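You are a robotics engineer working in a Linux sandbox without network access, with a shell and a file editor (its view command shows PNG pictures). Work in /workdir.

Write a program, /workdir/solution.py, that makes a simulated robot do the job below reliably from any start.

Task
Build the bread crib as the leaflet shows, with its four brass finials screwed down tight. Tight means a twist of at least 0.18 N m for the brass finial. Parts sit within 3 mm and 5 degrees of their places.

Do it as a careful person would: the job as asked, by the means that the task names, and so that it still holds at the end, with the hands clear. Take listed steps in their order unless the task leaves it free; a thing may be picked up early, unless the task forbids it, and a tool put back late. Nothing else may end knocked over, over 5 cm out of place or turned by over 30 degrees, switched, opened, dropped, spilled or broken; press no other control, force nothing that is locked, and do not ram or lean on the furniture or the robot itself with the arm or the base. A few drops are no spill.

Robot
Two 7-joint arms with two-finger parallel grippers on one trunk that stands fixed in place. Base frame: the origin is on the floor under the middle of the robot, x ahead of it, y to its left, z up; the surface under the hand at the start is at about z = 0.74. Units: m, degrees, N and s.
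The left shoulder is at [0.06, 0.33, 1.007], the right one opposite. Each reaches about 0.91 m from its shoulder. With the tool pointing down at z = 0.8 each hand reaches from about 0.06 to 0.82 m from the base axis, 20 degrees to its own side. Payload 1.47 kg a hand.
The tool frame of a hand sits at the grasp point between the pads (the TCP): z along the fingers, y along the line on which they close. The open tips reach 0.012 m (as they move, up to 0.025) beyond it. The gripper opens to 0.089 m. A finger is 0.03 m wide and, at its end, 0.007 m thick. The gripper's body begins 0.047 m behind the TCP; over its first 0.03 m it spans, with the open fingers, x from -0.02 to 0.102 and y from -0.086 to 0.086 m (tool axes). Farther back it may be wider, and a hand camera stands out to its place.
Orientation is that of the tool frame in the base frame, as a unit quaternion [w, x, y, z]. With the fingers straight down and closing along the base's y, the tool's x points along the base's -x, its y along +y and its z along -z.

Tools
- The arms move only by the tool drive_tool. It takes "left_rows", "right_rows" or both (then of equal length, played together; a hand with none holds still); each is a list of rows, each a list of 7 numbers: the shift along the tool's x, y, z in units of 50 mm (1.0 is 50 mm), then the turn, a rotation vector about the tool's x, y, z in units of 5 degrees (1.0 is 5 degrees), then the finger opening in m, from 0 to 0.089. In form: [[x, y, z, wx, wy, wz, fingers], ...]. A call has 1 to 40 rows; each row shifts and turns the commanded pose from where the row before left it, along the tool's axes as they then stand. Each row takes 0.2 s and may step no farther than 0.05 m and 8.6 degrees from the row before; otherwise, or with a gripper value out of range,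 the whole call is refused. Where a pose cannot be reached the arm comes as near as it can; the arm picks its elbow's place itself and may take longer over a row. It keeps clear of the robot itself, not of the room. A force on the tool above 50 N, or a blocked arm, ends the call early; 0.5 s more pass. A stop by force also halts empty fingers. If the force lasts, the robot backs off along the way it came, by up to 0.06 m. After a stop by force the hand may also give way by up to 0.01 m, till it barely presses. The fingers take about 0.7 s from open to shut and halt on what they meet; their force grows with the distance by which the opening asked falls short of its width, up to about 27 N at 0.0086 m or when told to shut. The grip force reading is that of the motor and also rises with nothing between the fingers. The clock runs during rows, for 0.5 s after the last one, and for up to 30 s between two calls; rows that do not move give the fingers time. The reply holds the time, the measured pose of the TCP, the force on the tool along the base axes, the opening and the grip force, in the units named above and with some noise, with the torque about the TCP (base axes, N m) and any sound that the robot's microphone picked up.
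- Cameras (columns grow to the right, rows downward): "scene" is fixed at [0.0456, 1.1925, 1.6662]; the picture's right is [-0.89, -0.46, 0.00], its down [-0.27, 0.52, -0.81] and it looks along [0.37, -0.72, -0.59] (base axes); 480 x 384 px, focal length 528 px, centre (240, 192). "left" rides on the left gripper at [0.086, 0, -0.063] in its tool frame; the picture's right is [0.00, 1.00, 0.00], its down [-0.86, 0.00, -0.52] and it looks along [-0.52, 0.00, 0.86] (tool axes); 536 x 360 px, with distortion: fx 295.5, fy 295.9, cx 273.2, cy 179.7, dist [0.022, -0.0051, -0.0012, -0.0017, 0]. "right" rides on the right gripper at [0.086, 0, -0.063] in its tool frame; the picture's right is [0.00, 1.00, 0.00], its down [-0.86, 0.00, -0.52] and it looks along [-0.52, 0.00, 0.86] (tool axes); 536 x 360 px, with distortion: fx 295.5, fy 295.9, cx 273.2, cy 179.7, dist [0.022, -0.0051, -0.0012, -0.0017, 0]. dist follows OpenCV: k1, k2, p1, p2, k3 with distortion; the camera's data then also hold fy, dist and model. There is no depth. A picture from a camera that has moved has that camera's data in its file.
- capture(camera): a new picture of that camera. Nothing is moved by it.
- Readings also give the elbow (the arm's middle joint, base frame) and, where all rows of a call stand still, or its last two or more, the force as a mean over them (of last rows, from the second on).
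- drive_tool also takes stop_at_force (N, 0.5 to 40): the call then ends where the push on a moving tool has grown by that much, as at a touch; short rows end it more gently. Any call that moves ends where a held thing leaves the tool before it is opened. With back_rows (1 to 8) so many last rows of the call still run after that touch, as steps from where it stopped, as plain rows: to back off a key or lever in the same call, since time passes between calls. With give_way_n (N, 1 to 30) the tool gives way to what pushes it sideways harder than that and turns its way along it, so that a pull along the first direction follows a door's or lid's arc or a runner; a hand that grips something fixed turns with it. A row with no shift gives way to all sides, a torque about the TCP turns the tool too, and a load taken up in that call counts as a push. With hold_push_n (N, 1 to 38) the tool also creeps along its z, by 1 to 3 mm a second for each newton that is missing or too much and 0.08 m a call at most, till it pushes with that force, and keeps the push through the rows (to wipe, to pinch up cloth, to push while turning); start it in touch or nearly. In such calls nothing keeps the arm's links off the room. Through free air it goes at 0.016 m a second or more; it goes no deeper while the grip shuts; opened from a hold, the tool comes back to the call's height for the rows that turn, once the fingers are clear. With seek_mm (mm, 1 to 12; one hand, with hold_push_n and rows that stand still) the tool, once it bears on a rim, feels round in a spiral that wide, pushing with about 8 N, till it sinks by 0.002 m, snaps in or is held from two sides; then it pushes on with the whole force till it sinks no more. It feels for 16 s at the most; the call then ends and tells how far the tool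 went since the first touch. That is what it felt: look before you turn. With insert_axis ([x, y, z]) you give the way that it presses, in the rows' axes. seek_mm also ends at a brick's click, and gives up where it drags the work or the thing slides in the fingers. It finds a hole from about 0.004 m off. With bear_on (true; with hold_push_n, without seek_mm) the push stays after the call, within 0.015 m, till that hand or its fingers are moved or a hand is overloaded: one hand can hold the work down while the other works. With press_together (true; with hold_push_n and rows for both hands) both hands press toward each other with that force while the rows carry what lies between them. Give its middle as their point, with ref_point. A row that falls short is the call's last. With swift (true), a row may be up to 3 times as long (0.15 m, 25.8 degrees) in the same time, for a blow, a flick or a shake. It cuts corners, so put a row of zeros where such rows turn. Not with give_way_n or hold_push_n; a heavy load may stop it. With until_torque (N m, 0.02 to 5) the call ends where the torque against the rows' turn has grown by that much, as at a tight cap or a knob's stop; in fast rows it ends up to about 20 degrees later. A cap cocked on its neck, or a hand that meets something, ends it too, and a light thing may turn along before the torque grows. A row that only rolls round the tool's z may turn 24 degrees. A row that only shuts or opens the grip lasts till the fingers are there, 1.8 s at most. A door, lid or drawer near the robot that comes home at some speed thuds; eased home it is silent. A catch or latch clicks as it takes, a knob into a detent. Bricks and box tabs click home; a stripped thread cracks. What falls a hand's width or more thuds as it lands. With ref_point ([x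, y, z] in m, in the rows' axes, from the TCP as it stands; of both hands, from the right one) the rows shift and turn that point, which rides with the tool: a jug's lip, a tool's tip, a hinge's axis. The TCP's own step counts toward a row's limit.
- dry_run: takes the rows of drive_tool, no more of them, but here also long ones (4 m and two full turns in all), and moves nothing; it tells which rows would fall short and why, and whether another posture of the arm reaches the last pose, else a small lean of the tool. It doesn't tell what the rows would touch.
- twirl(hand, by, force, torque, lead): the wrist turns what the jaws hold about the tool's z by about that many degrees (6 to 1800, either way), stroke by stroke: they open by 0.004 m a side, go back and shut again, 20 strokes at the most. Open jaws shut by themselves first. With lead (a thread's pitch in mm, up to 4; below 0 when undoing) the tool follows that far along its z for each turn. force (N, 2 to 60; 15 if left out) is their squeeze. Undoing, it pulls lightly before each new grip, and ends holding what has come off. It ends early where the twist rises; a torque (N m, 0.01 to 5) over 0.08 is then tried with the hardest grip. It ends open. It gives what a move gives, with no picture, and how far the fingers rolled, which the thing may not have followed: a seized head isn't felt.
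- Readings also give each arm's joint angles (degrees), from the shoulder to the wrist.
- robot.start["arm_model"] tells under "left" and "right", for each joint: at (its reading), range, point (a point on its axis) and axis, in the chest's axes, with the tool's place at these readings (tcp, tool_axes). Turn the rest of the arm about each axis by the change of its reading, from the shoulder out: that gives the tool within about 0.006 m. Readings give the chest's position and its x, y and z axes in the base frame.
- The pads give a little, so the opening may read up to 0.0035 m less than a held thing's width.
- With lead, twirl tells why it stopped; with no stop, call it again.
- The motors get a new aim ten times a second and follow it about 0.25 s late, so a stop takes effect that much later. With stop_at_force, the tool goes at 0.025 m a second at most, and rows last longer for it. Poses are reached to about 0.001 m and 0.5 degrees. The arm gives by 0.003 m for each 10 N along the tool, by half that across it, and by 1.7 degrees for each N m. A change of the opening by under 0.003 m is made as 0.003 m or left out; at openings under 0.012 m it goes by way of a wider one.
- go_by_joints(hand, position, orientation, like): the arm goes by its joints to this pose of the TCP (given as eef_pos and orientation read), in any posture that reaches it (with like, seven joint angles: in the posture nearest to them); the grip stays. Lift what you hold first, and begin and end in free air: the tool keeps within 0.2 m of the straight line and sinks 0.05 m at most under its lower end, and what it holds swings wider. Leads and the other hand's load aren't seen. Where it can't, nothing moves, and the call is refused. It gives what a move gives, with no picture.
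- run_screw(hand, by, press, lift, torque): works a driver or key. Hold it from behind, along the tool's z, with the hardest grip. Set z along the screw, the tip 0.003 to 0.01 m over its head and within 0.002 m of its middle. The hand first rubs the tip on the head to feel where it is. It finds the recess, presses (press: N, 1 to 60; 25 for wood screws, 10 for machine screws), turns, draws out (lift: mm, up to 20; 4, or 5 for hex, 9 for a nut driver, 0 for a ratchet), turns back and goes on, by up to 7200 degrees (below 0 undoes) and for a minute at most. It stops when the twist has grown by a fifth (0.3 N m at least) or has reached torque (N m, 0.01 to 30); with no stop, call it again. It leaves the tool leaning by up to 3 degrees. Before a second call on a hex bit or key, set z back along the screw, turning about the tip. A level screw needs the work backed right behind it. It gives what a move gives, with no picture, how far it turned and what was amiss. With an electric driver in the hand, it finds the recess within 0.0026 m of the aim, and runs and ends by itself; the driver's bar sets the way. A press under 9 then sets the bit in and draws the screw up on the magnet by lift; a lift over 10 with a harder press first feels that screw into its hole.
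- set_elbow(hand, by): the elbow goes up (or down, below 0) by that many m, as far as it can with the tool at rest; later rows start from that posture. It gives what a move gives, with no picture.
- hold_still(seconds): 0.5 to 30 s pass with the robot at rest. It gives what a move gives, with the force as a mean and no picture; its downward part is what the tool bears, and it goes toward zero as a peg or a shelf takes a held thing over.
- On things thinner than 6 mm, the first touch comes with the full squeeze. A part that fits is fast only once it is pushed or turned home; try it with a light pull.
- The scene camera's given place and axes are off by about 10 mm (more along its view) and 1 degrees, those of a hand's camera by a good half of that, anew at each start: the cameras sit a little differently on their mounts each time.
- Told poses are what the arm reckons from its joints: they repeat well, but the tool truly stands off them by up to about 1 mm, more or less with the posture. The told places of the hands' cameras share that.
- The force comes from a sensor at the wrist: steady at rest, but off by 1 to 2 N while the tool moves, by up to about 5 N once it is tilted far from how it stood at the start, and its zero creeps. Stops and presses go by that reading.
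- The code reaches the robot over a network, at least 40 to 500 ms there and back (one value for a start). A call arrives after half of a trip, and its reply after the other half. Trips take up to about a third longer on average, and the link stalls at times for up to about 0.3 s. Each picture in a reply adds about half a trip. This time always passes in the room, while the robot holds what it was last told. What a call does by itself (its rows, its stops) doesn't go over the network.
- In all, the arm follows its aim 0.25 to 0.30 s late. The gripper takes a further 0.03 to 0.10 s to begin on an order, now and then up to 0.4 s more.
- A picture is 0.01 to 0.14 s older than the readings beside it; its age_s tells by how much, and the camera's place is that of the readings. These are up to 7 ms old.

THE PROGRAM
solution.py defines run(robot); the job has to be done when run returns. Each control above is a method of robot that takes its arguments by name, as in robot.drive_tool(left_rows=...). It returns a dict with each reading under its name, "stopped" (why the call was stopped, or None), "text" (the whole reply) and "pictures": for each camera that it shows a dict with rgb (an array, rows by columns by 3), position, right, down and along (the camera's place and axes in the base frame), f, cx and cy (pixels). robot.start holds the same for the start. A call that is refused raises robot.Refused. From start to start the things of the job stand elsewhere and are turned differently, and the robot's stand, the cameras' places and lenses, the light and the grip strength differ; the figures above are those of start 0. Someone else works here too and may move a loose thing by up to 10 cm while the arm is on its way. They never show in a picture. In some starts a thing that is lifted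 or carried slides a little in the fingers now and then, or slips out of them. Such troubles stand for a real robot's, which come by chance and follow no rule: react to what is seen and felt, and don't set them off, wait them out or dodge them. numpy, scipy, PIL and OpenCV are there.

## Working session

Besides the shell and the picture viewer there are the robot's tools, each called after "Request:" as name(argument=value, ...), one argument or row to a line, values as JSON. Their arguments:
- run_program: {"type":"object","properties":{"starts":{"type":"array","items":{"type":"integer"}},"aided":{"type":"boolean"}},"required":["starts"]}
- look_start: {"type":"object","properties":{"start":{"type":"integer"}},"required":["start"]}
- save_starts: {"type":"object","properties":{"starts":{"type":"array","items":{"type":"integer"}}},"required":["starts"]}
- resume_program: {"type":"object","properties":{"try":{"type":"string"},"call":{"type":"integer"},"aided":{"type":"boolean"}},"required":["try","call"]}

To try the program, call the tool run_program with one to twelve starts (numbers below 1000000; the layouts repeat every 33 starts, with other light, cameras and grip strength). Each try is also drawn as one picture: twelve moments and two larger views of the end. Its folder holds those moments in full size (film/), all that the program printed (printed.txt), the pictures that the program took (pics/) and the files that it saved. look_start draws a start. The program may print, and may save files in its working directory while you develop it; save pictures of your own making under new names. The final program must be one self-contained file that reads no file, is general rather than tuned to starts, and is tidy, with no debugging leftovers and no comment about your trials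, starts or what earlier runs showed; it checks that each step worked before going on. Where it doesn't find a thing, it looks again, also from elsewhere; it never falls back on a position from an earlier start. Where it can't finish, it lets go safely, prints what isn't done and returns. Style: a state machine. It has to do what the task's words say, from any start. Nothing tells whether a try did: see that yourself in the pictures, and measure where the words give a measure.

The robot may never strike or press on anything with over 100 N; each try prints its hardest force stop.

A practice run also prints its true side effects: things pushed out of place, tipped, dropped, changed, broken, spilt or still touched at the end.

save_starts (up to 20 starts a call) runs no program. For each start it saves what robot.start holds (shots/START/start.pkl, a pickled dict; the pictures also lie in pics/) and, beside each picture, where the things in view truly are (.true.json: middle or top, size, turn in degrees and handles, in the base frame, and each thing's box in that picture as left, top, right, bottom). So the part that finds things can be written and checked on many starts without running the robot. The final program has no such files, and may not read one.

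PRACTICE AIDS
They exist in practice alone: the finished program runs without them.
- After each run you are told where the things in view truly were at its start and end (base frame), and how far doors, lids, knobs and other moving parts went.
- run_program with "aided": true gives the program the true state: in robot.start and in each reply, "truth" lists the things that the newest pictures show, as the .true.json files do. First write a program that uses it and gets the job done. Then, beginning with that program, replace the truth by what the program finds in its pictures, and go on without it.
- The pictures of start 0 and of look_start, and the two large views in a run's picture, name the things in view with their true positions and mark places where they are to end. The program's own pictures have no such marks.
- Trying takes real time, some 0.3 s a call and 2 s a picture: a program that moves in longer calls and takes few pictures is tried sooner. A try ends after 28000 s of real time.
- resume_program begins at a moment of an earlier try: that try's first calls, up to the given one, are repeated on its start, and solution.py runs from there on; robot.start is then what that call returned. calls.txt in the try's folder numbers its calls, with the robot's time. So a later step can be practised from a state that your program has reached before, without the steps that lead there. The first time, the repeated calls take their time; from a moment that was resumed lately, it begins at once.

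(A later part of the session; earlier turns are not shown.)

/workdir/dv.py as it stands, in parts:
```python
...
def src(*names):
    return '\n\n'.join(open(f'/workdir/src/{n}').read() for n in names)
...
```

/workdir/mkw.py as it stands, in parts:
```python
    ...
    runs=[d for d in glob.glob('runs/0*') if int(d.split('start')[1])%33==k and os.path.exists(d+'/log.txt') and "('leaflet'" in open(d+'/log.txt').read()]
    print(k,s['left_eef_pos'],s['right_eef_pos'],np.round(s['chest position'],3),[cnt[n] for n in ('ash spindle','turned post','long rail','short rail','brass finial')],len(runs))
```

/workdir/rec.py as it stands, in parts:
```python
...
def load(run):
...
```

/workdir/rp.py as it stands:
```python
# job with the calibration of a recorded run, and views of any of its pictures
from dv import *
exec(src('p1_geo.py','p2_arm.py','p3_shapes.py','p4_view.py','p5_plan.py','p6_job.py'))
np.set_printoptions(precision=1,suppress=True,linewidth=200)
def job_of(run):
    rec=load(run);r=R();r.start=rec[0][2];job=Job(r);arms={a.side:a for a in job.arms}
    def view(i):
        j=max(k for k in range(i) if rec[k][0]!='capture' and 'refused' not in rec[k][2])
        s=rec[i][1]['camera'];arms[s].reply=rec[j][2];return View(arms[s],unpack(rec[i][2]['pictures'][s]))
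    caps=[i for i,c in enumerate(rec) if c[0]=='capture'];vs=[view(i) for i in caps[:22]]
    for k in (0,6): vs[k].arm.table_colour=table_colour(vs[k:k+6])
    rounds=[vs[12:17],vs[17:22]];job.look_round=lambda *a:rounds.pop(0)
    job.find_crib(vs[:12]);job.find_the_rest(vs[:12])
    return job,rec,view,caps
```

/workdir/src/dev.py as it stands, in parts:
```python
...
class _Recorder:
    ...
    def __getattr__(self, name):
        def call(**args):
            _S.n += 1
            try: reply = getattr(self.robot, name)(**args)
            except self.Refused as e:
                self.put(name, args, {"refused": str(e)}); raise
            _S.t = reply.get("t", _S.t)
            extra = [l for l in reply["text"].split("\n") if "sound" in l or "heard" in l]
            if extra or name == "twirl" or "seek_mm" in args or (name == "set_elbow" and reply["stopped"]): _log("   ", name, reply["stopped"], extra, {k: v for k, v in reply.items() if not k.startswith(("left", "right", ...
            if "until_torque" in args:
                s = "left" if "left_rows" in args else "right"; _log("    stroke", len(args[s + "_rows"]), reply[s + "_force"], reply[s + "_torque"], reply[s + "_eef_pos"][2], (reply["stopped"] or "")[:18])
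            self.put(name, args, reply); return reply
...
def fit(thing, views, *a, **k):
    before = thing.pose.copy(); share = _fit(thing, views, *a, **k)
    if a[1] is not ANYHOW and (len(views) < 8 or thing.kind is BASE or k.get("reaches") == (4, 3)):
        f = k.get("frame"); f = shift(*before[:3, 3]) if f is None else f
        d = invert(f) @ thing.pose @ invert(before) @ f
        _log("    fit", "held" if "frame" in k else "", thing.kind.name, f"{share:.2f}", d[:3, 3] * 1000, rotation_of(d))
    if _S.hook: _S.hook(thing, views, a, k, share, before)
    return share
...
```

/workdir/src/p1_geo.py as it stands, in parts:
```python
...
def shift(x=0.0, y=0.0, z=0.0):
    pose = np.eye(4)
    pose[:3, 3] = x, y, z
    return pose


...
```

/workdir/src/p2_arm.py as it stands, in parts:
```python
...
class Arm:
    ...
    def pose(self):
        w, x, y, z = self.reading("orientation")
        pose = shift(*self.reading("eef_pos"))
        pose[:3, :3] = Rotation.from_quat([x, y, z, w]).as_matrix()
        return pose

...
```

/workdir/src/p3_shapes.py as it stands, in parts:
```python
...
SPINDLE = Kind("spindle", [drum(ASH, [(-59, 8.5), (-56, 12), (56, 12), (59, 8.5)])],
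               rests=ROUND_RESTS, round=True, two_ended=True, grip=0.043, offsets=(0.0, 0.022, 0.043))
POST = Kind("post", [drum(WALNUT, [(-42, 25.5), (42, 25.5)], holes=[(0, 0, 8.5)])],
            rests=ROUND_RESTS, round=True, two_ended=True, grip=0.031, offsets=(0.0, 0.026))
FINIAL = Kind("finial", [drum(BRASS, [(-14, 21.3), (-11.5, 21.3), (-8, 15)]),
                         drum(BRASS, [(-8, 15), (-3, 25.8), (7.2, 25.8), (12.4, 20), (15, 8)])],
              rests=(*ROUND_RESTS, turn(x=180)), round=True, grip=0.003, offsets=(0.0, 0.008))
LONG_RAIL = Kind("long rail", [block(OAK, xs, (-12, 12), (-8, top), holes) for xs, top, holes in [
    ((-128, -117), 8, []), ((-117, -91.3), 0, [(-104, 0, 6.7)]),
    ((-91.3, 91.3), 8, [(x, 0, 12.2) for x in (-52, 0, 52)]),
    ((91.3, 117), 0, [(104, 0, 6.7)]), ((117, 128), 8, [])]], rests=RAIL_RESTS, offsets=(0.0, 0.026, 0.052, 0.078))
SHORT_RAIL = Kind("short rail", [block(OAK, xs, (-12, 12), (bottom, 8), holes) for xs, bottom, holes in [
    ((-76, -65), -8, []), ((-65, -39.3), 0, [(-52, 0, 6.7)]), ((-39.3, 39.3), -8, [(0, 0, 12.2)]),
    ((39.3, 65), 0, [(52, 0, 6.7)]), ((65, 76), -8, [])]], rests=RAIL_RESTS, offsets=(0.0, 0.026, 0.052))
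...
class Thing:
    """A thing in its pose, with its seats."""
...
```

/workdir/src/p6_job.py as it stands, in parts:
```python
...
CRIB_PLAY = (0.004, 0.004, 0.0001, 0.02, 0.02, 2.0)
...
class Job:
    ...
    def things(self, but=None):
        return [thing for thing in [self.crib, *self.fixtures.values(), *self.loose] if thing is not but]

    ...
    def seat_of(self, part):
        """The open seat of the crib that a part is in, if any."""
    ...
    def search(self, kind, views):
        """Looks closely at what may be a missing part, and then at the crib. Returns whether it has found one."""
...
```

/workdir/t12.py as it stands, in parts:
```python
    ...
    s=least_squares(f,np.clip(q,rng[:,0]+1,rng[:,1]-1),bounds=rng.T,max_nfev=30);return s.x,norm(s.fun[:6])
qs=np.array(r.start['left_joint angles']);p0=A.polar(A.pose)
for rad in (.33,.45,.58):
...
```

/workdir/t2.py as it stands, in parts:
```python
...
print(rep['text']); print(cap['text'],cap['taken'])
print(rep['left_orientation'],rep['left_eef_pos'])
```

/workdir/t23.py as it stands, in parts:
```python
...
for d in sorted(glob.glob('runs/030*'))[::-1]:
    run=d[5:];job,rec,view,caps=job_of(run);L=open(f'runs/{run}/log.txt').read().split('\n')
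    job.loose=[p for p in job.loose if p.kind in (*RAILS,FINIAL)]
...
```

```bash
cd /workdir && sed -n 193,345p runs/031_start73/log.txt | grep -v "fit  \(spindle\|post\|finial\|short\)" | cut -c1-150
```

```text
[214 590]     -> left long rail cost 0.8 open 0.044 [701. 299. 767.] [-88.    0.1  -0. ] None cpu 4
[216 601]     fit  long rail 1.00 [-0.5 -0.1  0. ] [-0. -0. -0.]
[217 610]     lower False h -0.5 e [-0.5  0.2 -0.5] [-0.1  0.2  0.1] F [0.1, 0.0, -0.1] J [7, -84]
[217 610] HACK rail 0.052
[220 614]     fit held long rail 0.45 [-0.3 -0.1  0. ] [-0.  -0.   0.2]
[220 614] carry left w 0.0239
[221 617]     -> left long rail cost 0.4 open 0.044 [634. 128. 875.] [-72.5   0.1   0. ] crib cpu 0
[222 617]     fit held long rail 0.27 [-0.  -0.   0.5] [-0.  -0.1  0. ]
[222 617]     fit  base 0.87 [-0.  -0.7  0. ] [-0.  0. -0.]
[223 620]     lower False h 37.5 e [-0.1  0.1  0.5] [-0.  -0.2  0.3] F [0.2, 0.1, -1.2] J [10, -69]
[224 620]     fit held long rail 0.27 [ 0.  -0.1 -0.1] [-0.  -0.2  0. ]
[224 620]     fit  base 0.87 [-0.   0.1  0. ] [-0.  0.  0.]
[225 626]     lower True h 13.3 e [ 0.5 -0.3  0. ] [-0.3 -0.3  0.3] F [0.1, 0.1, 0.7] J [10, -69]
[226 643]     drive_tool None [] {}
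[227 645]     lower True h 8.8 e [ 1.2 -0.3  0. ] [-0.7 -0.4  0.6] F [-0.1, 0.1, 0.2] J [10, -68]
[227 645] retry left w 0.0239
[227 645] carry left w 0.0239
[228 647]     -> left long rail cost 0.5 open 0.044 [634. 125. 875.] [-72.2  -0.2   0.1] crib cpu 0
[229 647]     fit held long rail 0.26 [ 0.1 -0.   1.1] [0.  2.6 0. ]
[229 647]     fit  base 0.86 [0.2 3.  0. ] [-0.  0. -0.]
[230 650]     lower False h 37.0 e [-0.2 -0.6  0. ] [ 0.1 -0.1  0.2] F [0.4, -0.1, -0.7] J [10, -67]
[231 650]     fit held long rail 0.22 [-0.  -0.  -0.5] [ 0.   0.5 -0.1]
[231 650]     fit  base 0.86 [-0.1 -0.   0. ] [-0.  0.  0.]
[232 656]     lower True h 12.1 e [ 0.  -1.1  0. ] [-0.3 -0.2  0.1] F [0.3, -0.4, 0.3] J [10, -66]
[233 673]     drive_tool None [] {}
[234 675]     lower True h 8.5 e [ 0.7 -0.7  0. ] [-0.7 -0.3  0.9] F [0.2, 0.0, 0.3] J [10, -66]
[234 675] retry left w 0.0239
[234 675] carry left w 0.0239
[235 676]     -> left long rail cost 0.6 open 0.044 [633. 124. 874.] [-72.1   2.7  -0.8] crib cpu 0
[236 676]     fit held long rail 0.22 [0.6 0.2 1.4] [-0.   2.8 -0. ]
[236 676]     fit  base 0.86 [0.7 3.  0. ] [-0.  0. -0.]
[237 679]     lower False h 36.8 e [-0.1  0.3 -0.2] [-0.1  0.  -0.1] F [0.1, 0.3, -0.9] J [10, -65]
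[238 679]     fit held long rail 0.22 [ 0.2 -0.  -0.2] [-0.   0.5 -0. ]
[238 679]     fit  base 0.85 [-0.1  0.1  0. ] [-0.  0.  0.]
[239 685]     lower True h 12.8 e [-0.1 -0.8  0. ] [-0.3  0.  -0.1] F [0.2, -0.2, 1.0] J [10, -64]
[240 702]     drive_tool None [] {}
[241 704]     lower True h 9.1 e [ 1.8 -0.2  0. ] [-0.6 -0.2  1.5] F [-0.1, 0.3, 0.5] J [10, -62]
[241 704] retry left w 0.0239
[241 704] !! retry Setback('the long rail does not go into its seat')
[241 704] recover left w 0.0239
[242 705] carry left w 0.0239
[243 718] !! carry Setback('the left arm fell short of a pose')
[243 718] recover left w 0.0239
[244 719] carry left w 0.0239
[245 729]     -> left long rail cost 0.3 open 0.044 [421. -61. 765.] [ 2.1 -0.2 -5.9] SPARE cpu 0
[246 738]     lower True h 2.2 e [-1.1 -0.6  0. ] [ 0.2  0.5 -0. ] F [0.2, -0.2, 0.6] J [8, 6]
[246 738] release left w 0.0239
[248 742] survey left w 0.0445
[273 790]     fit  base 0.90 [-0.3  3.2  0. ] [-0.   0.  -0.2]
[273 790]     fit  long rail 0.88 [ 0.  -0.1  0. ] [-0.1 -0.1 -0. ]
[284 820]     fit  long rail 0.94 [-0.  0.  0.] [ 0.   0.1 -0. ]
[284 820]     fit  long rail 0.94 [0. 0. 0.] [-0.   0.1  0. ]
[284 820]     identify long rail 1.02 [380. -24. 746.] -> [382.8 -23.1 748.2] lean 0 yaw 135
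[284 820]      [('base', 582, 128, 0), ('leaflet', 910, 101, 0), ('rack', 590, 380, 0), ('long rail', 771, 209, 0), ('short rail', 791, -14, 0), ('sho
[284 820]     -> left long rail cost 0.5 open 0.044 [383. -23. 767.] [ 2.5 -0.1 -0.1] None cpu 3
[287 843]     fit  long rail 1.00 [-0.5 -0.3  0. ] [-0. -0.  0.]
[288 852]     lower False h 0.8 e [0.1 0.3 0.8] [-0.   0.1  0.4] F [0.3, -0.6, -0.4] J [10, 7]
[290 853]     fit held long rail 0.84 [ 0.3 -0.2  0.1] [-0.   0.4 -0. ]
[290 853] carry left w 0.0239
[291 857]     -> left long rail cost 0.5 open 0.044 [530. 129. 876.] [-68.7   0.5  -0.2] crib cpu 0
[292 857]     fit held long rail 0.55 [-0.   0.2 -0.2] [-0.  -0.   0.1]
[292 857]     fit  base 0.81 [-0.3  0.3 -0. ] [-0. -0. -0.]
[293 860]     lower False h 37.6 e [-0.8  0.   0.6] [ 0.4 -0.2 -0. ] F [0.5, -0.3, -1.2] J [4, -67]
[294 860]     fit held long rail 0.74 [-0.  -0.2  0.2] [-0.   0.1  0.1]
[294 860]     fit  base 0.76 [ 0.1  0.  -0. ] [-0. -0.  0.]
[295 868]     lower True h 0.5 e [0.  0.4 0. ] [-0.2 -0.1  0. ] F [0.6, -0.2, 0.5] J [5, -68]
[295 868] release left w 0.0239
[298 870]     fit  base 0.75 [0.1 0.  0. ] [-0. -0.  0.]
[298 870] press left w 0.0445
[301 880]     lower True h 0.3 e [0.2 0.1 0. ] [0.2 0.2 0.1] F [0.1, 0.6, 0.1] J [1, 0]
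[301 880]     -> left long rail cost 1.8 open 0.044 [769. 209. 767.] [-72.3   1.8   5.8] None cpu 2
[303 886]     fit  long rail 1.00 [-0.5 -0.1  0. ] [0. 0. 0.]
[305 896]     lower False h -1.1 e [2.  0.3 2.9] [ 0.   0.3 -0. ] F [-1.7, 0.2, 4.3] J [4, -69]
[307 898]     fit held long rail 0.00 [ 0.  -0.   1.1] [-0. -0. -0.]
[307 898] carry left w 0.0239
[308 906]     -> left long rail cost 0.5 open 0.044 [634. 128. 874.] [107.7   0.1  -0. ] crib cpu 0
[309 906]     fit held long rail 0.00 [-0.  -0.1 -0.4] [ 0. -0.  0.]
[309 906]     fit  base 0.80 [-0.4 -0.2  0. ] [-0. -0. -0.]
[310 908]     lower False h 36.0 e [-0.2 -0.2 -1. ] [-0.   0.1  0.2] F [0.4, -0.3, -0.8] J [-21, 101]
[311 908]     fit held long rail 0.06 [0.  0.2 0.1] [-0.  0.  0.]
[311 908]     fit  base 0.82 [ 0.1 -0.1  0. ] [-0. -0.  0.]
[312 914]     lower True h 15.6 e [ 0.5 -0.3  0. ] [-0.4  0.  -0.1] F [-0.2, 0.3, 1.2] J [-20, 100]
[313 931]     drive_tool None [] {}
[314 933]     lower True h 15.3 e [ 1.5 -1.1  0. ] [-0.2 -0.5 -0.1] F [-0.1, -0.4, 0.8] J [-20, 100]
[314 933] retry left w 0.0239
[314 933] carry left w 0.0239
[315 935]     -> left long rail cost 0.5 open 0.044 [637. 127. 874.] [107.6   0.1  -0. ] crib cpu 0
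[316 935]     fit held long rail 0.08 [ 0.2 -0.3 -0.9] [ 0.  -0.7  0.1]
[316 935]     fit  base 0.80 [-3.6  0.1  0. ] [-0. -0. -0.]
[317 938]     lower False h 36.6 e [ 0.9 -0.4 -0.4] [-0.3 -0.5 -0. ] F [0.6, -0.4, -0.9] J [-20, 101]
[318 938]     fit held long rail 0.09 [-0.7  0.1  0.4] [-0.  -0.1 -0. ]
[318 938]     fit  base 0.83 [ 0.1 -0.1  0. ] [-0. -0.  0.]
[319 943]     lower True h 14.5 e [ 2.3 -0.6  0. ] [-0.5 -0.5 -0.1] F [0.4, 0.0, 0.5] J [-20, 101]
[320 960]     drive_tool None [] {}
[321 962]     lower True h 14.5 e [1.3 0.  0. ] [-0.1 -0.5  0.2] F [0.5, -0.3, 0.4] J [-19, 102]
[321 962] retry left w 0.0239
[321 962] carry left w 0.0239
[322 964]     -> left long rail cost 0.6 open 0.044 [636. 123. 874.] [107.9   0.9  -0.3] crib cpu 0
[323 964]     fit held long rail 0.09 [ 0.1 -0.1  0.1] [-0. -0.  0.]
[323 964]     fit  base 0.81 [-1.6  3.4  0. ] [-0. -0. -0.]
[324 967]     lower False h 36.5 e [-0.6 -0.9 -0.5] [-0.1  0.2 -0.2] F [0.3, -0.6, -0.6] J [-19, 102]
[325 967]     fit held long rail 0.07 [-0.2  0.1  1. ] [-0.  -0.  -0.1]
[325 967]     fit  base 0.82 [ 0.   0.1 -0. ] [ 0. -0.  0.]
[326 972]     lower True h 15.5 e [ 0.1 -0.7  0. ] [-0.1 -0.3 -0.3] F [0.6, -0.3, 0.4] J [-19, 101]
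[327 990]     drive_tool None [] {}
[328 992]     lower True h 15.5 e [1.6 0.2 0. ] [-0.1 -0.2 -0.1] F [0.6, -0.6, 1.1] J [-19, 102]
[328 992] retry left w 0.0239
[328 992] !! retry Setback('the long rail does not go into its seat')
[328 992] recover left w 0.0239
[329 992] carry left w 0.0239
[330 1005]     -> left long rail cost -0.1 open 0.044 [420. -60. 765.] [2.3 0.  0.9] SPARE cpu 0
[331 1014]     lower True h 4.6 e [1.  0.4 0. ] [ 0.1 -0.1 -0.2] F [0.4, -0.5, -0.3] J [7, 6]
[331 1014] release left w 0.0239
[333 1017] survey left w 0.0445
[359 1067]     fit  base 0.85 [-2.8  0.3  0. ] [-0.  0. -0.]
[373 1107]     fit  long rail 0.95 [-0.  0.  0.] [ 0.1  0.  -0. ]
[373 1107]     fit  long rail 0.95 [-0.   0.  -0.2] [ 0.1 -0.   0. ]
[373 1107]     identify long rail 1.03 [359.   0. 746.] -> [359.6   1.7 748. ] lean 0 yaw 135
[373 1107]      [('base', 582, 128, 0), ('leaflet', 909, 101, 0), ('rack', 591, 379, 0), ('short rail', 790, -14, 0), ('short rail', 692, -140, 0), ('
[373 1107]     -> left long rail cost 1.8 open 0.044 [341.  20. 767.] [ 2.7  0.1 -0.1] None cpu 1
[375 1120]     fit  long rail 1.00 [ 0.2 -0.1  0. ] [ 0.  0. -0.]
[376 1128]     lower False h -0.4 e [-0.3  0.8 -0.4] [0.2 0.1 0.1] F [0.3, -0.4, -0.3] J [19, 10]
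[378 1130]     fit held long rail 0.59 [-0.2 -0.1  0. ] [-0.   0.6 -0.1]
[378 1130] carry left w 0.0239
[379 1135]     -> left long rail cost 1.9 open 0.044 [635. 154. 875.] [-74.7   0.6  -0.1] crib cpu 0
[380 1135]     fit held long rail 0.75 [-0.1 -0.1  0.3] [ 0.   0.1 -0.1]
[380 1135]     fit  base 0.77 [-0.5 -0.1 -0. ] [-0.  -0.  -0.1]
[381 1137]     lower False h 37.8 e [ 0.5 -1.   0.8] [ 0.1  0.3 -0.5] F [0.3, -0.3, -0.9] J [12, -71]
[382 1137]     fit held long rail 0.56 [-0.   0.4  0. ] [-0.   0.1  0. ]
[382 1137]     fit  base 0.78 [ 0.   0.2 -0. ] [-0. -0.  0.]
[383 1145]     lower True h 0.3 e [ 0.4 -0.9  0. ] [-0.4  0.2 -0.2] F [-0.3, -0.1, -0.1] J [9, -71]
[383 1145] release left w 0.0239
[386 1148]     fit  base 0.77 [-0.  -0.2 -0. ] [-0.   0.  -0.1]
[386 1148] press left w 0.0445
[389 1158]     lower False h 0.1 e [ 0.6 -0.1  8.1] [-0.2  0.2 -0.2] F [-5.7, 1.8, 11.8] J [-1, -1]
[389 1158]     -> right short rail cost 0.6 open 0.044 [ 692. -140.  767.] [63.4 -0.1 -0.1] None cpu 2
[393 1180]     lower False h -0.8 e [ 0.2 -0.8 -0.8] [0.  0.1 0.2] F [-0.7, 0.5, -0.2] J [1, -63]
[395 1182]     fit held short rail 0.77 [-0.  -0.3 -0.1] [ 0.  -0.2 -0. ]
[395 1182] carry right w 0.0239
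[396 1187]     -> right short rail cost 0.4 open 0.044 [577.  24. 874.] [-36.4  -0.1   0.2] crib cpu 0
```

```bash
cd /workdir && grep -h -B1 "\] engage\|it sank" runs/031_start7[35]/log.txt | grep lower | cut -c1-120; sed -n '445,530p' runs/031_start75/log.txt | cut -c1-170
```

```text
[457 1376]     lower True h 9.4 e [-0.2 -0.1  0. ] [0.  0.1 0. ] F [-0.2, 0.0, -0.4] J [9, 141]
[459 1383]     lower True h 5.9 e [-0.1  0.1  0. ] [-0.3 -0.1 -0.1] F [-0.4, -0.3, -0.2] J [9, 140]
[511 1520]     lower True h 10.1 e [-0.5  0.2  0. ] [-0.2  0.2  0.1] F [-1.5, -0.2, -0.5] J [19, -135]
[513 1527]     lower True h 6.8 e [-0.1 -0.1  0. ] [-0.  -0.2 -0.4] F [-0.4, 0.4, 0.2] J [19, -134]
[839 3069]     lower True h 5.3 e [ 0.5 -0.8  0. ] [-0.1 -0.3 -0.6] F [0.4, -3.0, -0.8] J [-10, 138]
[890 3205]     lower True h 6.0 e [-0.2  0.5  0. ] [-0.   0.2  0.2] F [-0.3, -2.0, -0.1] J [-16, 133]
[943 3343]     lower True h 10.4 e [-0.2  0.4  0. ] [-0.4  0.2  0.1] F [-1.3, -1.4, -0.1] J [28, -130]
[945 3351]     lower True h 6.8 e [-0.1 -0.1  0. ] [-0.1 -0.3 -0. ] F [-0.5, -1.0, 0.4] J [28, -130]
[1010 3528]     lower True h 6.7 e [-0.5  0.3  0. ] [ 0.2 -0.1  0.2] F [-0.5, -0.8, 1.0] J [33, -134]
[372 1074]     lower True h 9.9 e [0.6 0.4 0. ] [ 0.2  0.1 -0. ] F [0.0, -0.7, -0.9] J [24, -131]
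[374 1080]     lower True h 5.2 e [ 0. -0.  0.] [-0.1  0.  -0. ] F [-0.3, -0.1, 0.1] J [24, -131]
[426 1209]     lower True h 5.6 e [0.4 0.2 0. ] [-0.1 -0.   0.3] F [-0.7, 0.1, -0.2] J [15, -138]
[477 1335]     lower True h 5.3 e [ 0.5 -0.6  0. ] [ 0.2 -0.2 -0.1] F [0.4, -0.3, -0.1] J [8, -131]
[615 2523] undo left w 0.0460
[615 2523]     -> right short rail cost 0.5 open 0.044 [642.  36. 876.] [40.1  0.   0. ] None cpu 14
[618 2561]     fit  short rail 0.83 [-1.3  1.4  0. ] [-0.   0.   0.1]
[619 2565]     lower False h 0.3 e [ 0.3 -0.2  0.3] [-0.2  0.2  0.2] F [0.0, 0.6, -0.4] J [12, -36]
[621 2566]     fit held short rail 0.40 [-0.3 -0.4  0. ] [ 0.  -0.2  0.1]
[622 2568] !! grasp Setback('stopped in row 7 (right hand): the held thing left the tool; the commanded pose is now the measured one')
[622 2568] recover right w 0.0000
[624 2570] survey right w 0.0120
[649 2618]     fit  base 0.70 [-0.6  0.1  0.1] [-0.   0.   0.1]
[649 2618]     fit  finial 0.46 [-1.   0.7  0. ] [-0.  -0.  -0.1]
[649 2618]     fit  finial 0.94 [-0.2 -0.7  0. ] [-0.   0.  -0.2]
[649 2618]     fit  finial 0.84 [ 0.8 -0.6  0.1] [-0.  -0.   0.1]
[649 2618]     fit  finial 0.94 [0.1 0.1 0. ] [-0.  -0.  -0.6]
[660 2648]     identify short rail 0.11 [653.  18. 815.] -> [647.2  22.1 815.4] lean 95 yaw -150
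[660 2648]     identify short rail -0.15 [674.  72. 797.] -> [667.   76.1 800.6] lean 117 yaw -130
[670 2678]     identify short rail 0.19 [659.  51. 827.] -> [655.   49.2 827.6] lean 95 yaw -179
[670 2678]     identify short rail 0.12 [650.  -6. 809.] -> [644.  -14.3 810.1] lean 114 yaw 108
[681 2710]     identify short rail 0.23 [659.  54. 830.] -> [657.1  59.8 829.2] lean 72 yaw -165
[697 2749]     fit  finial 0.63 [-0.4  0.   0.1] [ 0.  0. -1.]
[697 2749]     fit  finial 0.59 [ 0.1 -0.7  0. ] [-0.  -0.   0.4]
[697 2749]     identify finial 0.70 [509.  72. 770.] -> [507.   71.9 780.8] lean 7 yaw -166
[697 2749]      [('base', 542, 68, 0), ('leaflet', 962, 34, 0), ('rack', 639, 282, 0), ('finial', 461, -80, 0), ('finial', 561, -121, 0), ('finial', 499, 260, 0), ('short
[697 2749] undo left w 0.0460
[697 2749]     -> right short rail cost 0.5 open 0.044 [443.  99. 876.] [24.2  0.   0. ] None cpu 10
[700 2782]     fit  short rail 1.00 [-0.7  0.1 -0. ] [ 0.  -0.  -0.3]
[701 2787]     lower False h 0.6 e [-0.3 -0.6  0.6] [-0.1  0.1  0.1] F [0.3, 0.3, -0.3] J [22, -16]
[703 2788]     fit held short rail 0.77 [ 0.3 -0.4  0. ] [0.  0.2 0.1]
[704 2790]     tug idle -0.3 before -0.2 now [0.1, 0.3, -0.7] z 906.3
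[704 2790] carry right w 0.0240
[705 2794]     -> right short rail cost 2.2 open 0.044 [ 580. -240.  768.] [-9.9  0.  -0.2] SPARE cpu 0
[706 2794]     fit held short rail 0.80 [-0.  -0.1  0.1] [-0.   0.   0.1]
[707 2802]     lower False h 9.2 e [-0.9 -0.5 -0.8] [ 0.2  0.  -0. ] F [0.3, 0.4, -0.6] J [2, 11]
[708 2802]     fit held short rail 0.78 [-0.1  0.4 -0. ] [ 0.   0.  -0.1]
[709 2806]     lower True h 0.8 e [-0.2 -0.5  0. ] [ 0.2 -0.  -0.1] F [0.4, 0.3, -0.1] J [2, 11]
[709 2806] release right w 0.0240
[712 2809]     fit  short rail 1.00 [-0.2 -0.8 -0. ] [ 0.   0.  -0.2]
[712 2809] undo right w 0.0440
[712 2809]     -> right long rail cost 0.6 open 0.044 [558. 117. 876.] [-59.5   0.    0. ] None cpu 14
[714 2833]     fit  long rail 0.89 [-0.5  0.9  0. ] [0.  0.  0.2]
[715 2837]     lower False h -0.1 e [ 0.  -0.4 -0.1] [ 0.2  0.1 -0. ] F [0.3, 0.3, -0.2] J [7, 62]
[717 2838]     fit held long rail 0.82 [ 0.3 -0.5  0. ] [-0.   0.3  0. ]
[718 2841]     tug idle -0.4 before -0.3 now [1.4, -1.8, -4.3] z 904.9
[719 2842]     tug idle -0.4 before -0.3 now [0.3, 0.3, 1.8] z 877.6
[719 2842] !! grasp Setback('the long rail is stuck in the crib')
[719 2842] recover right w 0.0240
[721 2844] survey right w 0.0365
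[747 2893]     fit  base 0.55 [-0.1  0.5 -0. ] [-0.  0.  0.]
[769 2948]     fit  base 0.53 [ 0.2 -1.4  0.1] [-0.2 -0.   0.4]
[769 2948] !! survey Setback('the base does not fit its pictures')
[769 2948] recover right w 0.0365
[770 2954] survey right w 0.0365
[795 3004]     fit  base 0.62 [-0.  -0.1  0. ] [-0. -0. -0.]
[795 3004]     fit  finial 0.95 [0.1 0.2 0. ] [-0.   0.  -0.4]
[795 3004]     fit  finial 0.97 [-0.1  0.2  0. ] [ 0.  -0.   0.3]
[795 3004]     fit  finial 0.84 [ 0.  -0.3  0. ] [-0.  -0.  -0.1]
[795 3004]     fit  short rail 0.13 [-0.8  1.9 -0. ] [-0.   0.   2.8]
[795 3004]     fit  finial 0.46 [-0.8 -0.1  0. ] [0.  0.  0.4]
[795 3004]     fit  short rail 0.93 [ 0.2 -0.8  0.2] [-0.  -0.  -0.1]
[805 3034]     identify long rail 0.24 [668.   0. 812.] -> [656.6  -3.  815.1] lean 149 yaw 88
[817 3072]     identify short rail 0.17 [590. 120. 827.] -> [589.2 118.2 821.1] lean 78 yaw -100
[817 3072]     identify short rail 0.14 [530. 138. 830.] -> [529.3 133.1 830.7] lean 97 yaw -101
[831 3109]     identify short rail 0.25 [593. 117. 833.] -> [594.2 110.6 836. ] lean 118 yaw -173
[847 3148]     fit  finial 0.68 [-0.   0.  -0.2] [-0.   0.  -0.5]
[847 3148]     fit  finial 0.60 [ 0.2 -0.6  0. ] [ 0.   0.  -0.3]
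[847 3148]     identify finial 0.69 [506.  72. 782.] -> [506.5  72.  781. ] lean 4 yaw 76
[847 3148]      [('base', 542, 68, 0), ('leaflet', 961, 34, 0), ('rack', 639, 282, 0), ('finial', 461, -80, 0), ('finial', 560, -121, 0), ('finial', 499, 260, 0), ('short
[847 3148] undo left w 0.0460
[847 3148]     -> left long rail cost 0.5 open 0.044 [526.  18. 876.] [16.1  0.  -0. ] None cpu 11
[850 3177]     fit  long rail 0.97 [0.6 0.  0. ] [ 0.   0.1 -0. ]
[851 3181]     lower False h -1.0 e [ 0.1  0.1 -1. ] [-0.1  0.2  0.1] F [-0.6, 0.2, -1.1] J [27, 25]
[853 3182]     fit held long rail 0.87 [0.1 0.6 0. ] [-0.   0.2 -0.1]
[854 3185]     tug idle -1.1 before -1.1 now [0.5, -0.4, -4.5] z 904.1
[855 3186]     tug idle -1.1 before -1.1 now [-1.9, -0.5, 1.3] z 876.7
[855 3186] !! grasp Setback('the long rail is stuck in the crib')
[855 3186] recover left w 0.0240
[857 3188] survey left w 0.0365
[882 3235]     fit  base 0.47 [-0.1 -0.7  0. ] [-0.   0.  -0.1]
[908 3295]     fit  base 0.44 [-2.9 -1.9  0.1] [-0.1  0.   0.3]
[908 3295] !! survey Setback('the base does not fit its pictures')
[908 3295] recover left w 0.0365
[909 3300] survey left w 0.0365
[934 3346]     fit  base 0.42 [-0.1 -0.   0. ] [-0.  0.  0.]
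[956 3403]     fit  base 0.43 [-0.  -1.9  0.1] [-0.1  0.   0.3]
[956 3403] !! survey Setback('the base does not fit its pictures')
[956 3403] recover left w 0.0365
[957 3408] survey left w 0.0365
```

```bash
cd /workdir && python - <<'E'
from dv import *
rec=load('031_start73')
for i in (242,243,244,245):
    n,a,r=rec[i];print(i,n,len(a.get('left_rows',[])),r['left_eef_pos'],r['left_orientation'],r['left_joint angles'],r['stopped'], r['text'][-200:].replace('\n','|') if i==243 else '')
rec=load('031_start75')
for i in (620,622,623):
    n,a,r=rec[i];print(i,n,r['right_eef_pos'],r['right_force'],r['right_torque'],r['right_grip_width'],r.get('heard'))
E
cat > t24.py <<'E'
# finial insertions: how often a seek, and which way it went (tool frame)
from dv import *
import glob,re
exec(src('p1_geo.py'));np.set_printoptions(precision=1,suppress=True)
for a in sys.argv[1:]:
    o=[];N=0;H=[]
    for d in sorted(glob.glob(f'runs/{a}_*')):
        L=open(d+'/log.txt').read().split('\n');rec=load(d[5:])
        for i,l in enumerate(L):
            if (m:=re.match(r'\[(\d+) \d+\] (?:screw|engage) (\w+)',l)) and 'lower' in L[i-1]:
                n,s=int(m[1]),m[2];N+=1;H.append(float(re.search(r' h (\S+)',L[i-1])[1]))
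                if 'seek_mm' in rec[n-1][1]:
                    w,x,y,z=rec[n][2][s+'_orientation'];Rm=Rotation.from_quat([x,y,z,w]).as_matrix()
                    o.append((d[-2:],n,s[0],((np.array(rec[n][2][s+'_eef_pos'])-rec[n-2][2][s+'_eef_pos'])@Rm*1000)[:2]))
    print(a,N,np.percentile(H,[0,10,50,90,100]),*o,sep='\n  ')
E
python t24.py 028 029 030 031
```

```text
242 drive_tool 1 [0.6361, 0.122, 0.8816] [0.035, -0.705, 0.708, 0.033] [14.0, 33.9, 10.1, 84.4, -11.9, 64.5, -62.4] None 
243 drive_tool 18 [0.4619, -0.2122, 0.9379] [-0.017, 0.926, -0.373, -0.045] [51.3, 62.6, 8.0, 24.6, -6.0, 98.4, 10.9] None elbow: [-0.0189, -0.319, 1.294]|left joints allow a turn about the tool's z of: [190.0, -170.0]|chest position: [-0.0001, 0.0002, 1.007]|chest axes: [[1.0, 0.0, 0.0], [0.0, 1.0, 0.0], [0.0, 0.0, 1.0]]
244 drive_tool 1 [0.462, -0.2124, 0.9379] [-0.017, 0.927, -0.373, -0.044] [51.3, 62.7, 8.0, 24.4, -5.9, 98.4, 10.8] None 
245 drive_tool 9 [0.4202, -0.0615, 0.9358] [-0.02, 0.923, -0.381, -0.047] [39.4, 18.1, 9.1, 98.1, -2.7, 69.9, 4.5] None 
620 drive_tool [0.6413, 0.0371, 0.8767] [-0.2, -0.2, 1.5] [-0.09, 0.05, -0.02] 0.024 None
622 drive_tool [0.6415, 0.0373, 0.9062] [0.4, 0.5, -0.5] [-0.08, 0.06, -0.02] 0.0 None
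623 drive_tool [0.6415, 0.0374, 0.9061] [0.3, 0.6, -0.6] [-0.1, 0.05, -0.02] 0.0 None
028
  47
  [2.8 4.7 6.  7.4 7.8]
  ('33', 351, 'l', array([ 0.5, -5.2]))
  ('35', 296, 'l', array([ 4.7, -0.5]))
  ('35', 463, 'l', array([-5.8, -3. ]))
  ('43', 412, 'l', array([-0.8, -0.4]))
  ('44', 415, 'l', array([1.9, 2.4]))
  ('44', 466, 'l', array([-0. ,  0.3]))
029
  44
  [4.3 4.8 6.2 7.1 7.5]
  ('46', 484, 'l', array([-1.3,  0.9]))
  ('49', 381, 'r', array([ 0. , -2.5]))
  ('77', 522, 'r', array([ 3. , -1.1]))
030
  48
  [3.2 4.6 5.8 7.  7.6]
  ('58', 296, 'l', array([ 0.1, -0.3]))
  ('62', 452, 'l', array([4.6, 0.5]))
  ('63', 384, 'l', array([ 2.7, -2.1]))
  ('65', 366, 'r', array([ 0.5, -2.7]))
  ('80', 369, 'l', array([ 2.3, -3. ]))
031
  9
  [5.2 5.3 5.9 6.8 6.8]
  ('73', 459, 'l', array([0.5, 0.2]))
  ('73', 513, 'r', array([ 0.7, -1. ]))
  ('73', 839, 'l', array([1.5, 0.5]))
  ('73', 945, 'r', array([ 1. , -1.1]))
  ('75', 374, 'r', array([ 0.8, -0.6]))
```

```bash
cd /workdir && cat t20.py; ls -la /tmp/fin.pkl; for s in 73 75; do grep -B13 "\] engage" runs/031_start$s/log.txt | grep "fit\|lower True\|engage" | cut -c1-110; done
```

```text
from t19 import *
out=[]
for d in D:
    vs=[V(d,k) for k in range(4)];t=Thing(FINIAL,FINIAL.resting(*vs[1].tool[:2,3],np.eye(4)))
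    s0=fit(t,vs[:1],[],ON_TABLE,unseen=1.0);hold=invert(vs[1].tool)@t.pose;y0=hold[1,3];hold[1,3]=0;row=[s0,hold[0,3]*1e3]
    crib=Thing(BASE,d['crib'].copy(),crib_seats())
    for s in crib.seats[:16]: s.filled=True
    vs[2].held=[Thing(FINIAL,vs[2].tool@hold)];sc=fit(crib,vs[2:3],[],(.01,.01,.0001,.02,.02,5),reaches=(40,30,24,16,10,6,3,3))
    for k,play in ((1,GRIPPED),(2,CARRIED),(3,CARRIED)):
        v=vs[k];t=Thing(FINIAL,v.tool@hold);v.held=[t];frame=shift(*apply(v.tool,PAD*UP))@turn(z=heading(v.tool[:3,1])-90)
        s=fit(t,[v],[crib],play,frame=frame,reaches=(16,8,4,3));new=invert(v.tool)@t.pose;row+=[s,(new-hold)[0 if k==1 else 2,3]*1e3];hold=new
    out.append(row+[sc])
o=np.array(out);np.set_printoptions(precision=2)
print('s0 x0 | s1 dx | s2 dz | s3 dz | crib');print(np.median(o,0));print(o.std(0));print(o.min(0));print(o.max(0));np.set_printoptions(precision=1);print(o[:,3]);print(o[:,5]+o[:,7])
-rw-r--r-- 1 agent agent 111294135 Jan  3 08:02 /tmp/fin.pkl
[440 1322]     fit  finial 0.77 [-0.2  0.1 -0. ] [ 0.  -0.  -0.5]
[443 1332]     fit held finial 0.53 [-0.3 -0.1  0. ] [-0.   0.1  0. ]
[445 1340]     fit held finial 0.49 [-0.   0.2 -0.5] [ 0.  0. -0.]
[445 1340]     fit  base 0.87 [ 0.3 -1.1 -0. ] [-0.  -0.  -0.1]
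[447 1343]     fit held finial 0.54 [-0.  -0.1  0.1] [-0.  0. -0.]
[447 1343]     fit  base 0.87 [-0.2 -0.1 -0.1] [-0.  0.  0.]
[448 1348]     lower True h 6.0 e [-0.1  0.   0. ] [ 0.   0.2 -0. ] F [-0.1, -0.8, 0.5] J [6, 140]
[449 1349] engage left w 0.0255
[454 1369]     fit held finial 0.42 [-0.4  0.2  0.5] [0.  0.5 0. ]
[454 1369]     fit  base 0.86 [-0.6  0.  -0. ] [-0.  -0.   0.3]
[456 1372]     fit held finial 0.56 [-0.6 -0.2  0. ] [ 0. -0.  0.]
[456 1372]     fit  base 0.86 [-0.1 -0.1 -0.1] [-0. -0.  0.]
[457 1376]     lower True h 9.4 e [-0.2 -0.1  0. ] [0.  0.1 0. ] F [-0.2, 0.0, -0.4] J [9, 141]
[459 1383]     lower True h 5.9 e [-0.1  0.1  0. ] [-0.3 -0.1 -0.1] F [-0.4, -0.3, -0.2] J [9, 140]
[459 1383] engage left w 0.0255
[503 1495]     fit  finial 0.94 [-0.3  0.1 -0. ] [-0.  -0.  -0.1]
[506 1505]     fit held finial 0.58 [-0.9 -0.1 -0. ] [-0. -0. -0.]
[508 1513]     fit held finial 0.47 [-0.1 -0.   0.4] [-0.   0.1  0. ]
[508 1513]     fit  base 0.67 [0.6 0.7 0.1] [ 0.  -0.  -0.3]
[510 1516]     fit held finial 0.46 [-0.  -0.2  0.2] [-0.   0.1  0. ]
[510 1516]     fit  base 0.67 [-0.  -0.1  0.1] [ 0. -0.  0.]
[511 1520]     lower True h 10.1 e [-0.5  0.2  0. ] [-0.2  0.2  0.1] F [-1.5, -0.2, -0.5] J [19, -135]
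[513 1527]     lower True h 6.8 e [-0.1 -0.1  0. ] [-0.  -0.2 -0.4] F [-0.4, 0.4, 0.2] J [19, -134]
[513 1527] engage right w 0.0255
[829 3026]     fit  finial 0.88 [ 0.3 -0.1 -0. ] [-0.   0.   0.2]
[832 3036]     fit held finial 0.63 [ 0.4 -0.   0. ] [-0. -0. -0.]
[834 3043]     fit held finial 0.48 [-0.  -0.2 -0.6] [-0.   0.1 -0. ]
[834 3043]     fit  base 0.84 [ 0.4 -1.1  0. ] [ 0.  0. -0.]
[836 3046]     fit held finial 0.48 [ 0.   0.1 -0.1] [ 0. -0.  0.]
[836 3046]     fit  base 0.87 [0.  0.2 0. ] [0. 0. 0.]
[837 3050]     lower True h 8.2 e [ 0.7 -0.4  0. ] [-0.1 -0.2  0.1] F [0.1, -1.7, -0.6] J [-10, 139]
[839 3069]     lower True h 5.3 e [ 0.5 -0.8  0. ] [-0.1 -0.3 -0.6] F [0.4, -3.0, -0.8] J [-10, 138]
[839 3069] engage left w 0.0255
[882 3180]     fit  finial 0.72 [-0.  0. -0.] [-0.  -0.  -0.1]
[885 3190]     fit held finial 0.46 [ 0.  -0.1 -0. ] [-0.  0.  0.]
[887 3198]     fit held finial 0.52 [-0.  -0.1 -0.1] [0. 0. 0.]
[887 3198]     fit  base 0.76 [0.1 0.3 0. ] [ 0.   0.  -0.1]
[889 3201]     fit held finial 0.50 [-0.1  0.1 -0.3] [ 0.   0.2 -0. ]
[889 3201]     fit  base 0.75 [-0.1  0.   0. ] [ 0.  0. -0.]
[890 3205]     lower True h 6.0 e [-0.2  0.5  0. ] [-0.   0.2  0.2] F [-0.3, -2.0, -0.1] J [-16, 133]
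[890 3205] engage left w 0.0255
[935 3319]     fit  finial 0.88 [ 0.2 -0.1 -0. ] [ 0.   0.  -0.2]
[938 3329]     fit held finial 0.50 [-0.9 -0.3 -0. ] [-0. -0.  0.]
[940 3336]     fit held finial 0.54 [-0.1 -0.   0.3] [ 0.   0.2 -0. ]
[940 3336]     fit  base 0.61 [2.1 0.5 0. ] [ 0.  -0.  -0.7]
[942 3339]     fit held finial 0.41 [-0.1  0.1  0.5] [-0.   0.2 -0. ]
[942 3339]     fit  base 0.59 [-0.   0.   0.1] [ 0. -0. -0.]
[943 3343]     lower True h 10.4 e [-0.2  0.4  0. ] [-0.4  0.2  0.1] F [-1.3, -1.4, -0.1] J [28, -130]
[945 3351]     lower True h 6.8 e [-0.1 -0.1  0. ] [-0.1 -0.3 -0. ] F [-0.5, -1.0, 0.4] J [28, -130]
[945 3351] engage right w 0.0255
[999 3496]     fit  finial 1.00 [ 0.3  0.  -0. ] [-0.   0.  -0.1]
[1001 3502]     fit  finial 1.00 [-0.3 -0.2 -0. ] [ 0. -0. -0.]
[1004 3512]     fit held finial 0.50 [-0.2 -0.1 -0. ] [-0. -0. -0.]
[1007 3520]     fit held finial 0.51 [-0.   0.2 -0.5] [ 0. -0. -0.]
[1007 3520]     fit  base 0.69 [ 0.  -0.9  0. ] [ 0.  -0.  -0.2]
[1009 3523]     fit held finial 0.38 [-0.  -0.1  0.8] [-0.   0.1  0. ]
[1009 3523]     fit  base 0.67 [0.1 0.1 0.1] [ 0. -0. -0.]
[1010 3528]     lower True h 6.7 e [-0.5  0.3  0. ] [ 0.2 -0.1  0.2] F [-0.5, -0.8, 1.0] J [33, -134]
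[1010 3528] engage right w 0.0255
[354 1020]     fit  finial 0.89 [-0.3  1.  -0. ] [-0.  -0.   0.4]
[357 1030]     fit held finial 0.44 [ 0.7 -0.3  0. ] [-0.   0.1  0. ]
[360 1039]     fit held finial 0.48 [-0.1 -0.1 -0.5] [-0.   0.1 -0. ]
[360 1039]     fit  base 0.77 [ 0.5 -0.5 -0. ] [ 0. -0. -0.]
[362 1042]     fit held finial 0.46 [-0.   0.1  0.2] [0.  0.1 0. ]
[362 1042]     fit  base 0.76 [-0.  -0.1 -0.1] [ 0.  0. -0.]
[363 1046]     lower True h 5.4 e [ 0.2 -0.3  0. ] [0.1 0.4 0.5] F [0.0, 0.0, 0.0] J [30, -130]
[364 1047] engage right w 0.0255
[369 1067]     fit held finial 0.37 [-0.3 -0.3  2.2] [-0.   0.4  0. ]
[369 1067]     fit  base 0.80 [-0.8 -0.6  0. ] [0.  0.  0.4]
[371 1070]     fit held finial 0.41 [-0.9 -0.2  0.9] [-0.   0.5  0. ]
[371 1070]     fit  base 0.79 [ 0.  -0.1 -0. ] [ 0.  0. -0.]
[372 1074]     lower True h 9.9 e [0.6 0.4 0. ] [ 0.2  0.1 -0. ] F [0.0, -0.7, -0.9] J [24, -131]
[374 1080]     lower True h 5.2 e [ 0. -0.  0.] [-0.1  0.  -0. ] F [-0.3, -0.1, 0.1] J [24, -131]
[374 1080] engage right w 0.0255
[417 1182]     fit  finial 0.84 [-0.3  0.7 -0. ] [-0.  -0.   0.4]
[420 1192]     fit held finial 0.55 [ 0.8 -0.3  0. ] [-0.   0.1 -0. ]
[423 1202]     fit held finial 0.43 [-0.  -0.1 -0.1] [ 0.   0.1 -0. ]
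[423 1202]     fit  base 0.78 [-0.7 -0.  -0.1] [0.  0.  0.3]
[425 1204]     fit held finial 0.40 [-0.  -0.   0.2] [ 0.  0. -0.]
[425 1204]     fit  base 0.76 [ 0.2 -0.1 -0.2] [0. 0. 0.]
[426 1209]     lower True h 5.6 e [0.4 0.2 0. ] [-0.1 -0.   0.3] F [-0.7, 0.1, -0.2] J [15, -138]
[426 1209] engage right w 0.0255
[469 1311]     fit  finial 0.86 [-0.3  0.5 -0. ] [-0.  -0.   0.3]
[472 1321]     fit held finial 0.48 [ 0.9 -0.3  0. ] [-0.   0.1  0. ]
[474 1328]     fit held finial 0.43 [-0.  -0.1 -0.1] [ 0.  0. -0.]
[474 1328]     fit  base 0.81 [-2.3  1.6  0. ] [ 0.  -0.  -0.2]
[476 1331]     fit held finial 0.50 [-0.  -0.1  0. ] [-0.   0.1 -0. ]
[476 1331]     fit  base 0.79 [ 0.1 -0.   0.1] [ 0. -0.  0.]
[477 1335]     lower True h 5.3 e [ 0.5 -0.6  0. ] [ 0.2 -0.2 -0.1] F [0.4, -0.3, -0.1] J [8, -131]
[477 1335] engage right w 0.0255
```

```bash
cd /workdir && cat > t25.py <<'E'
from rp import *
import re,glob
def test(run,n,close=False):
    if run not in J: J[run]=job_of(run)
    job,rec,view,caps=J[run];k=caps.index(n);vs=[view(i) for i in caps[k-(4 if close else 11):k+1]]
    job.loose=[]
    for s in job.seats: s.filled=False
    fit(job.crib,vs,[],CRIB_PLAY);out=[]
    for kind in (POST,SPINDLE,LONG_RAIL,SHORT_RAIL,FINIAL)*2:
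        row=[]
        for s in job.seats:
            if s.kind is kind:
                s.filled=False
                p=Thing(kind,job.crib.pose@s.pose@shift(z=.004));sh=fit(p,vs,job.things(),PLAY,reaches=(6,4,3,3) if not close else (14,8,4,3));ok=job.seat_of(p) is s
                row.append(f'{sh:.2f}'+('' if ok else '?'));s.filled=ok and sh>.4
        fit(job.crib,vs,[],CRIB_PLAY,reaches=(3,));out.append(' '.join(row))
    print(run,n,close,*out[5:],sep=' | ',flush=True)
J={};PLAY=(.001,.001,.006,3,3,1)
test('031_start75',649);test('031_start75',681,True);test('031_start75',795)
for run in ('030_start56','030_start59','030_start63','030_start64','030_start80','031_start73'):
    L=open(f'runs/{run}/log.txt').read().split('\n')
    for i,l in enumerate(L):
        if '] survey' in l and i>5 and 'base' in L[i+1] and int(L[i+1][1:].split()[0])<800: test(run,int(L[i+1][1:].split()[0]))
E
timeout 570 python t25.py
```

```text
031_start75 | 649 | False | 0.54 0.82 0.90 0.81 | 0.83 0.87 0.81 0.84 0.72 0.74 0.85 0.74 | 0.98 0.98 | 0.94 0.95 | 0.04 0.05 0.03 0.07
031_start75 | 681 | True | 0.93 0.57 0.79 0.76 | 0.87 0.81 0.78 0.61 0.58 0.82 0.83 0.87 | 0.97 0.99 | 0.95 0.84 | 0.00 0.00 0.01 0.01
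031_start75 | 795 | False | 0.95 0.59 0.50 0.80 | 0.89 0.76 0.81 0.26 0.64 0.76 0.81 0.78 | 0.82 0.84 | 0.17 0.93? | 0.03 0.03 0.00 0.01
030_start56 | 469 | False | 0.77 0.89 0.79 0.71 | 0.88 0.74 0.89 0.62 0.65 0.74 0.86 0.45 | 0.95 0.94 | 0.93 0.86 | 0.40 0.73 0.03 0.50
030_start59 | 297 | False | 0.89 0.92 0.92 0.86 | 0.93 0.79 0.85 0.60 0.68 0.69 0.74 0.88 | 0.93 0.96 | 0.12 0.86 | 0.07 0.01 0.02 0.03
030_start59 | 341 | False | 0.78 0.90 0.88 0.92 | 0.85 0.82 0.90 0.69 0.75 0.79 0.83 0.91 | 0.80 0.92 | -0.00 0.92 | 0.00 0.02 0.01 0.04
030_start59 | 382 | False | 0.82 0.81 0.94 0.96 | 0.84 0.83 0.92 0.71 0.81 0.79 0.87 0.95 | 0.93 0.94 | 0.05 0.94 | 0.02 0.03 0.02 0.05
030_start59 | 425 | False | 0.88 0.94 0.98 0.89 | 0.93 0.74 0.85 0.69 0.67 0.72 0.77 0.92 | 0.87 0.94 | 0.12 0.86 | 0.03 0.03 0.01 0.04
030_start59 | 648 | False | 0.91 0.90 0.81 0.89 | 0.83 0.80 0.86 0.71 0.74 0.80 0.75 0.88 | 0.77 0.91 | 0.95 0.89 | 0.72 0.64 0.66 0.02
030_start63 | 232 | False | -0.00 0.97 0.96 0.87 | 0.96 0.93 0.97 0.93 0.95 0.93 0.93 0.80 | 0.00 0.00 | 0.02 0.02 | 0.01 0.02 0.03? 0.04
030_start63 | 358 | False | 0.90 0.96 0.80 0.73 | 0.86 0.80 0.81 0.79 0.80 0.82 0.78 0.68 | 0.96 0.97 | 0.89 0.89 | 0.04 0.02 0.05 0.03
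030_start63 | 594 | False | 0.97 0.92 0.86 0.95 | 0.79 0.85 0.58 0.65 0.85 0.78 0.84 0.64 | 0.94 0.96 | 0.91 0.95 | 0.68 0.73 0.02 0.64
030_start63 | 642 | False | 0.92 0.86 0.91 0.87 | 0.63 0.74 0.42 0.69 0.84 0.78 0.72 0.68 | 0.96 0.96 | 0.85 0.94 | 0.72 0.72 0.02 0.56
030_start63 | 731 | False | 0.00 0.00 0.00 0.00 | 0.00 0.00 0.00 0.00 0.00 0.00 0.00 0.00 | 0.00 0.00 | 0.00 0.00 | 0.00 0.00 0.00 0.00
030_start64 | 484 | False | 0.70 0.93 0.69 0.95 | 0.80 0.80 0.83 0.53 0.70 0.69 0.79 0.92 | 0.88 0.86 | 0.87 0.87 | 0.62 0.63 0.66 0.07
030_start80 | 265 | False | 0.85 0.89 0.86 0.53 | 0.82 0.87 0.76 0.62 0.41 0.21 0.23 0.76 | 0.02 0.40 | 0.01 0.00 | 0.02 0.03 0.02 0.03
031_start73 | 273 | False | 0.84 0.94 0.90 0.91 | 0.85 0.92 0.69 0.94 0.91 0.90 0.91 0.90 | 0.01 0.02 | 0.01 0.03 | 0.01 0.01 0.04 0.05
031_start73 | 359 | False | 0.67 0.66 0.91 0.96 | 0.86 0.85 0.89 0.94 0.87 0.83 0.87 0.87 | 0.94 0.00 | 0.00 0.03 | 0.02 0.04 0.02 0.05
031_start73 | 589 | False | 0.72 0.89 0.84 0.96 | 0.78 0.90 0.90 0.85 0.66 0.70 0.77 0.93 | 0.90 0.95 | 0.94 0.90 | 0.64 0.66 0.02 0.03
```

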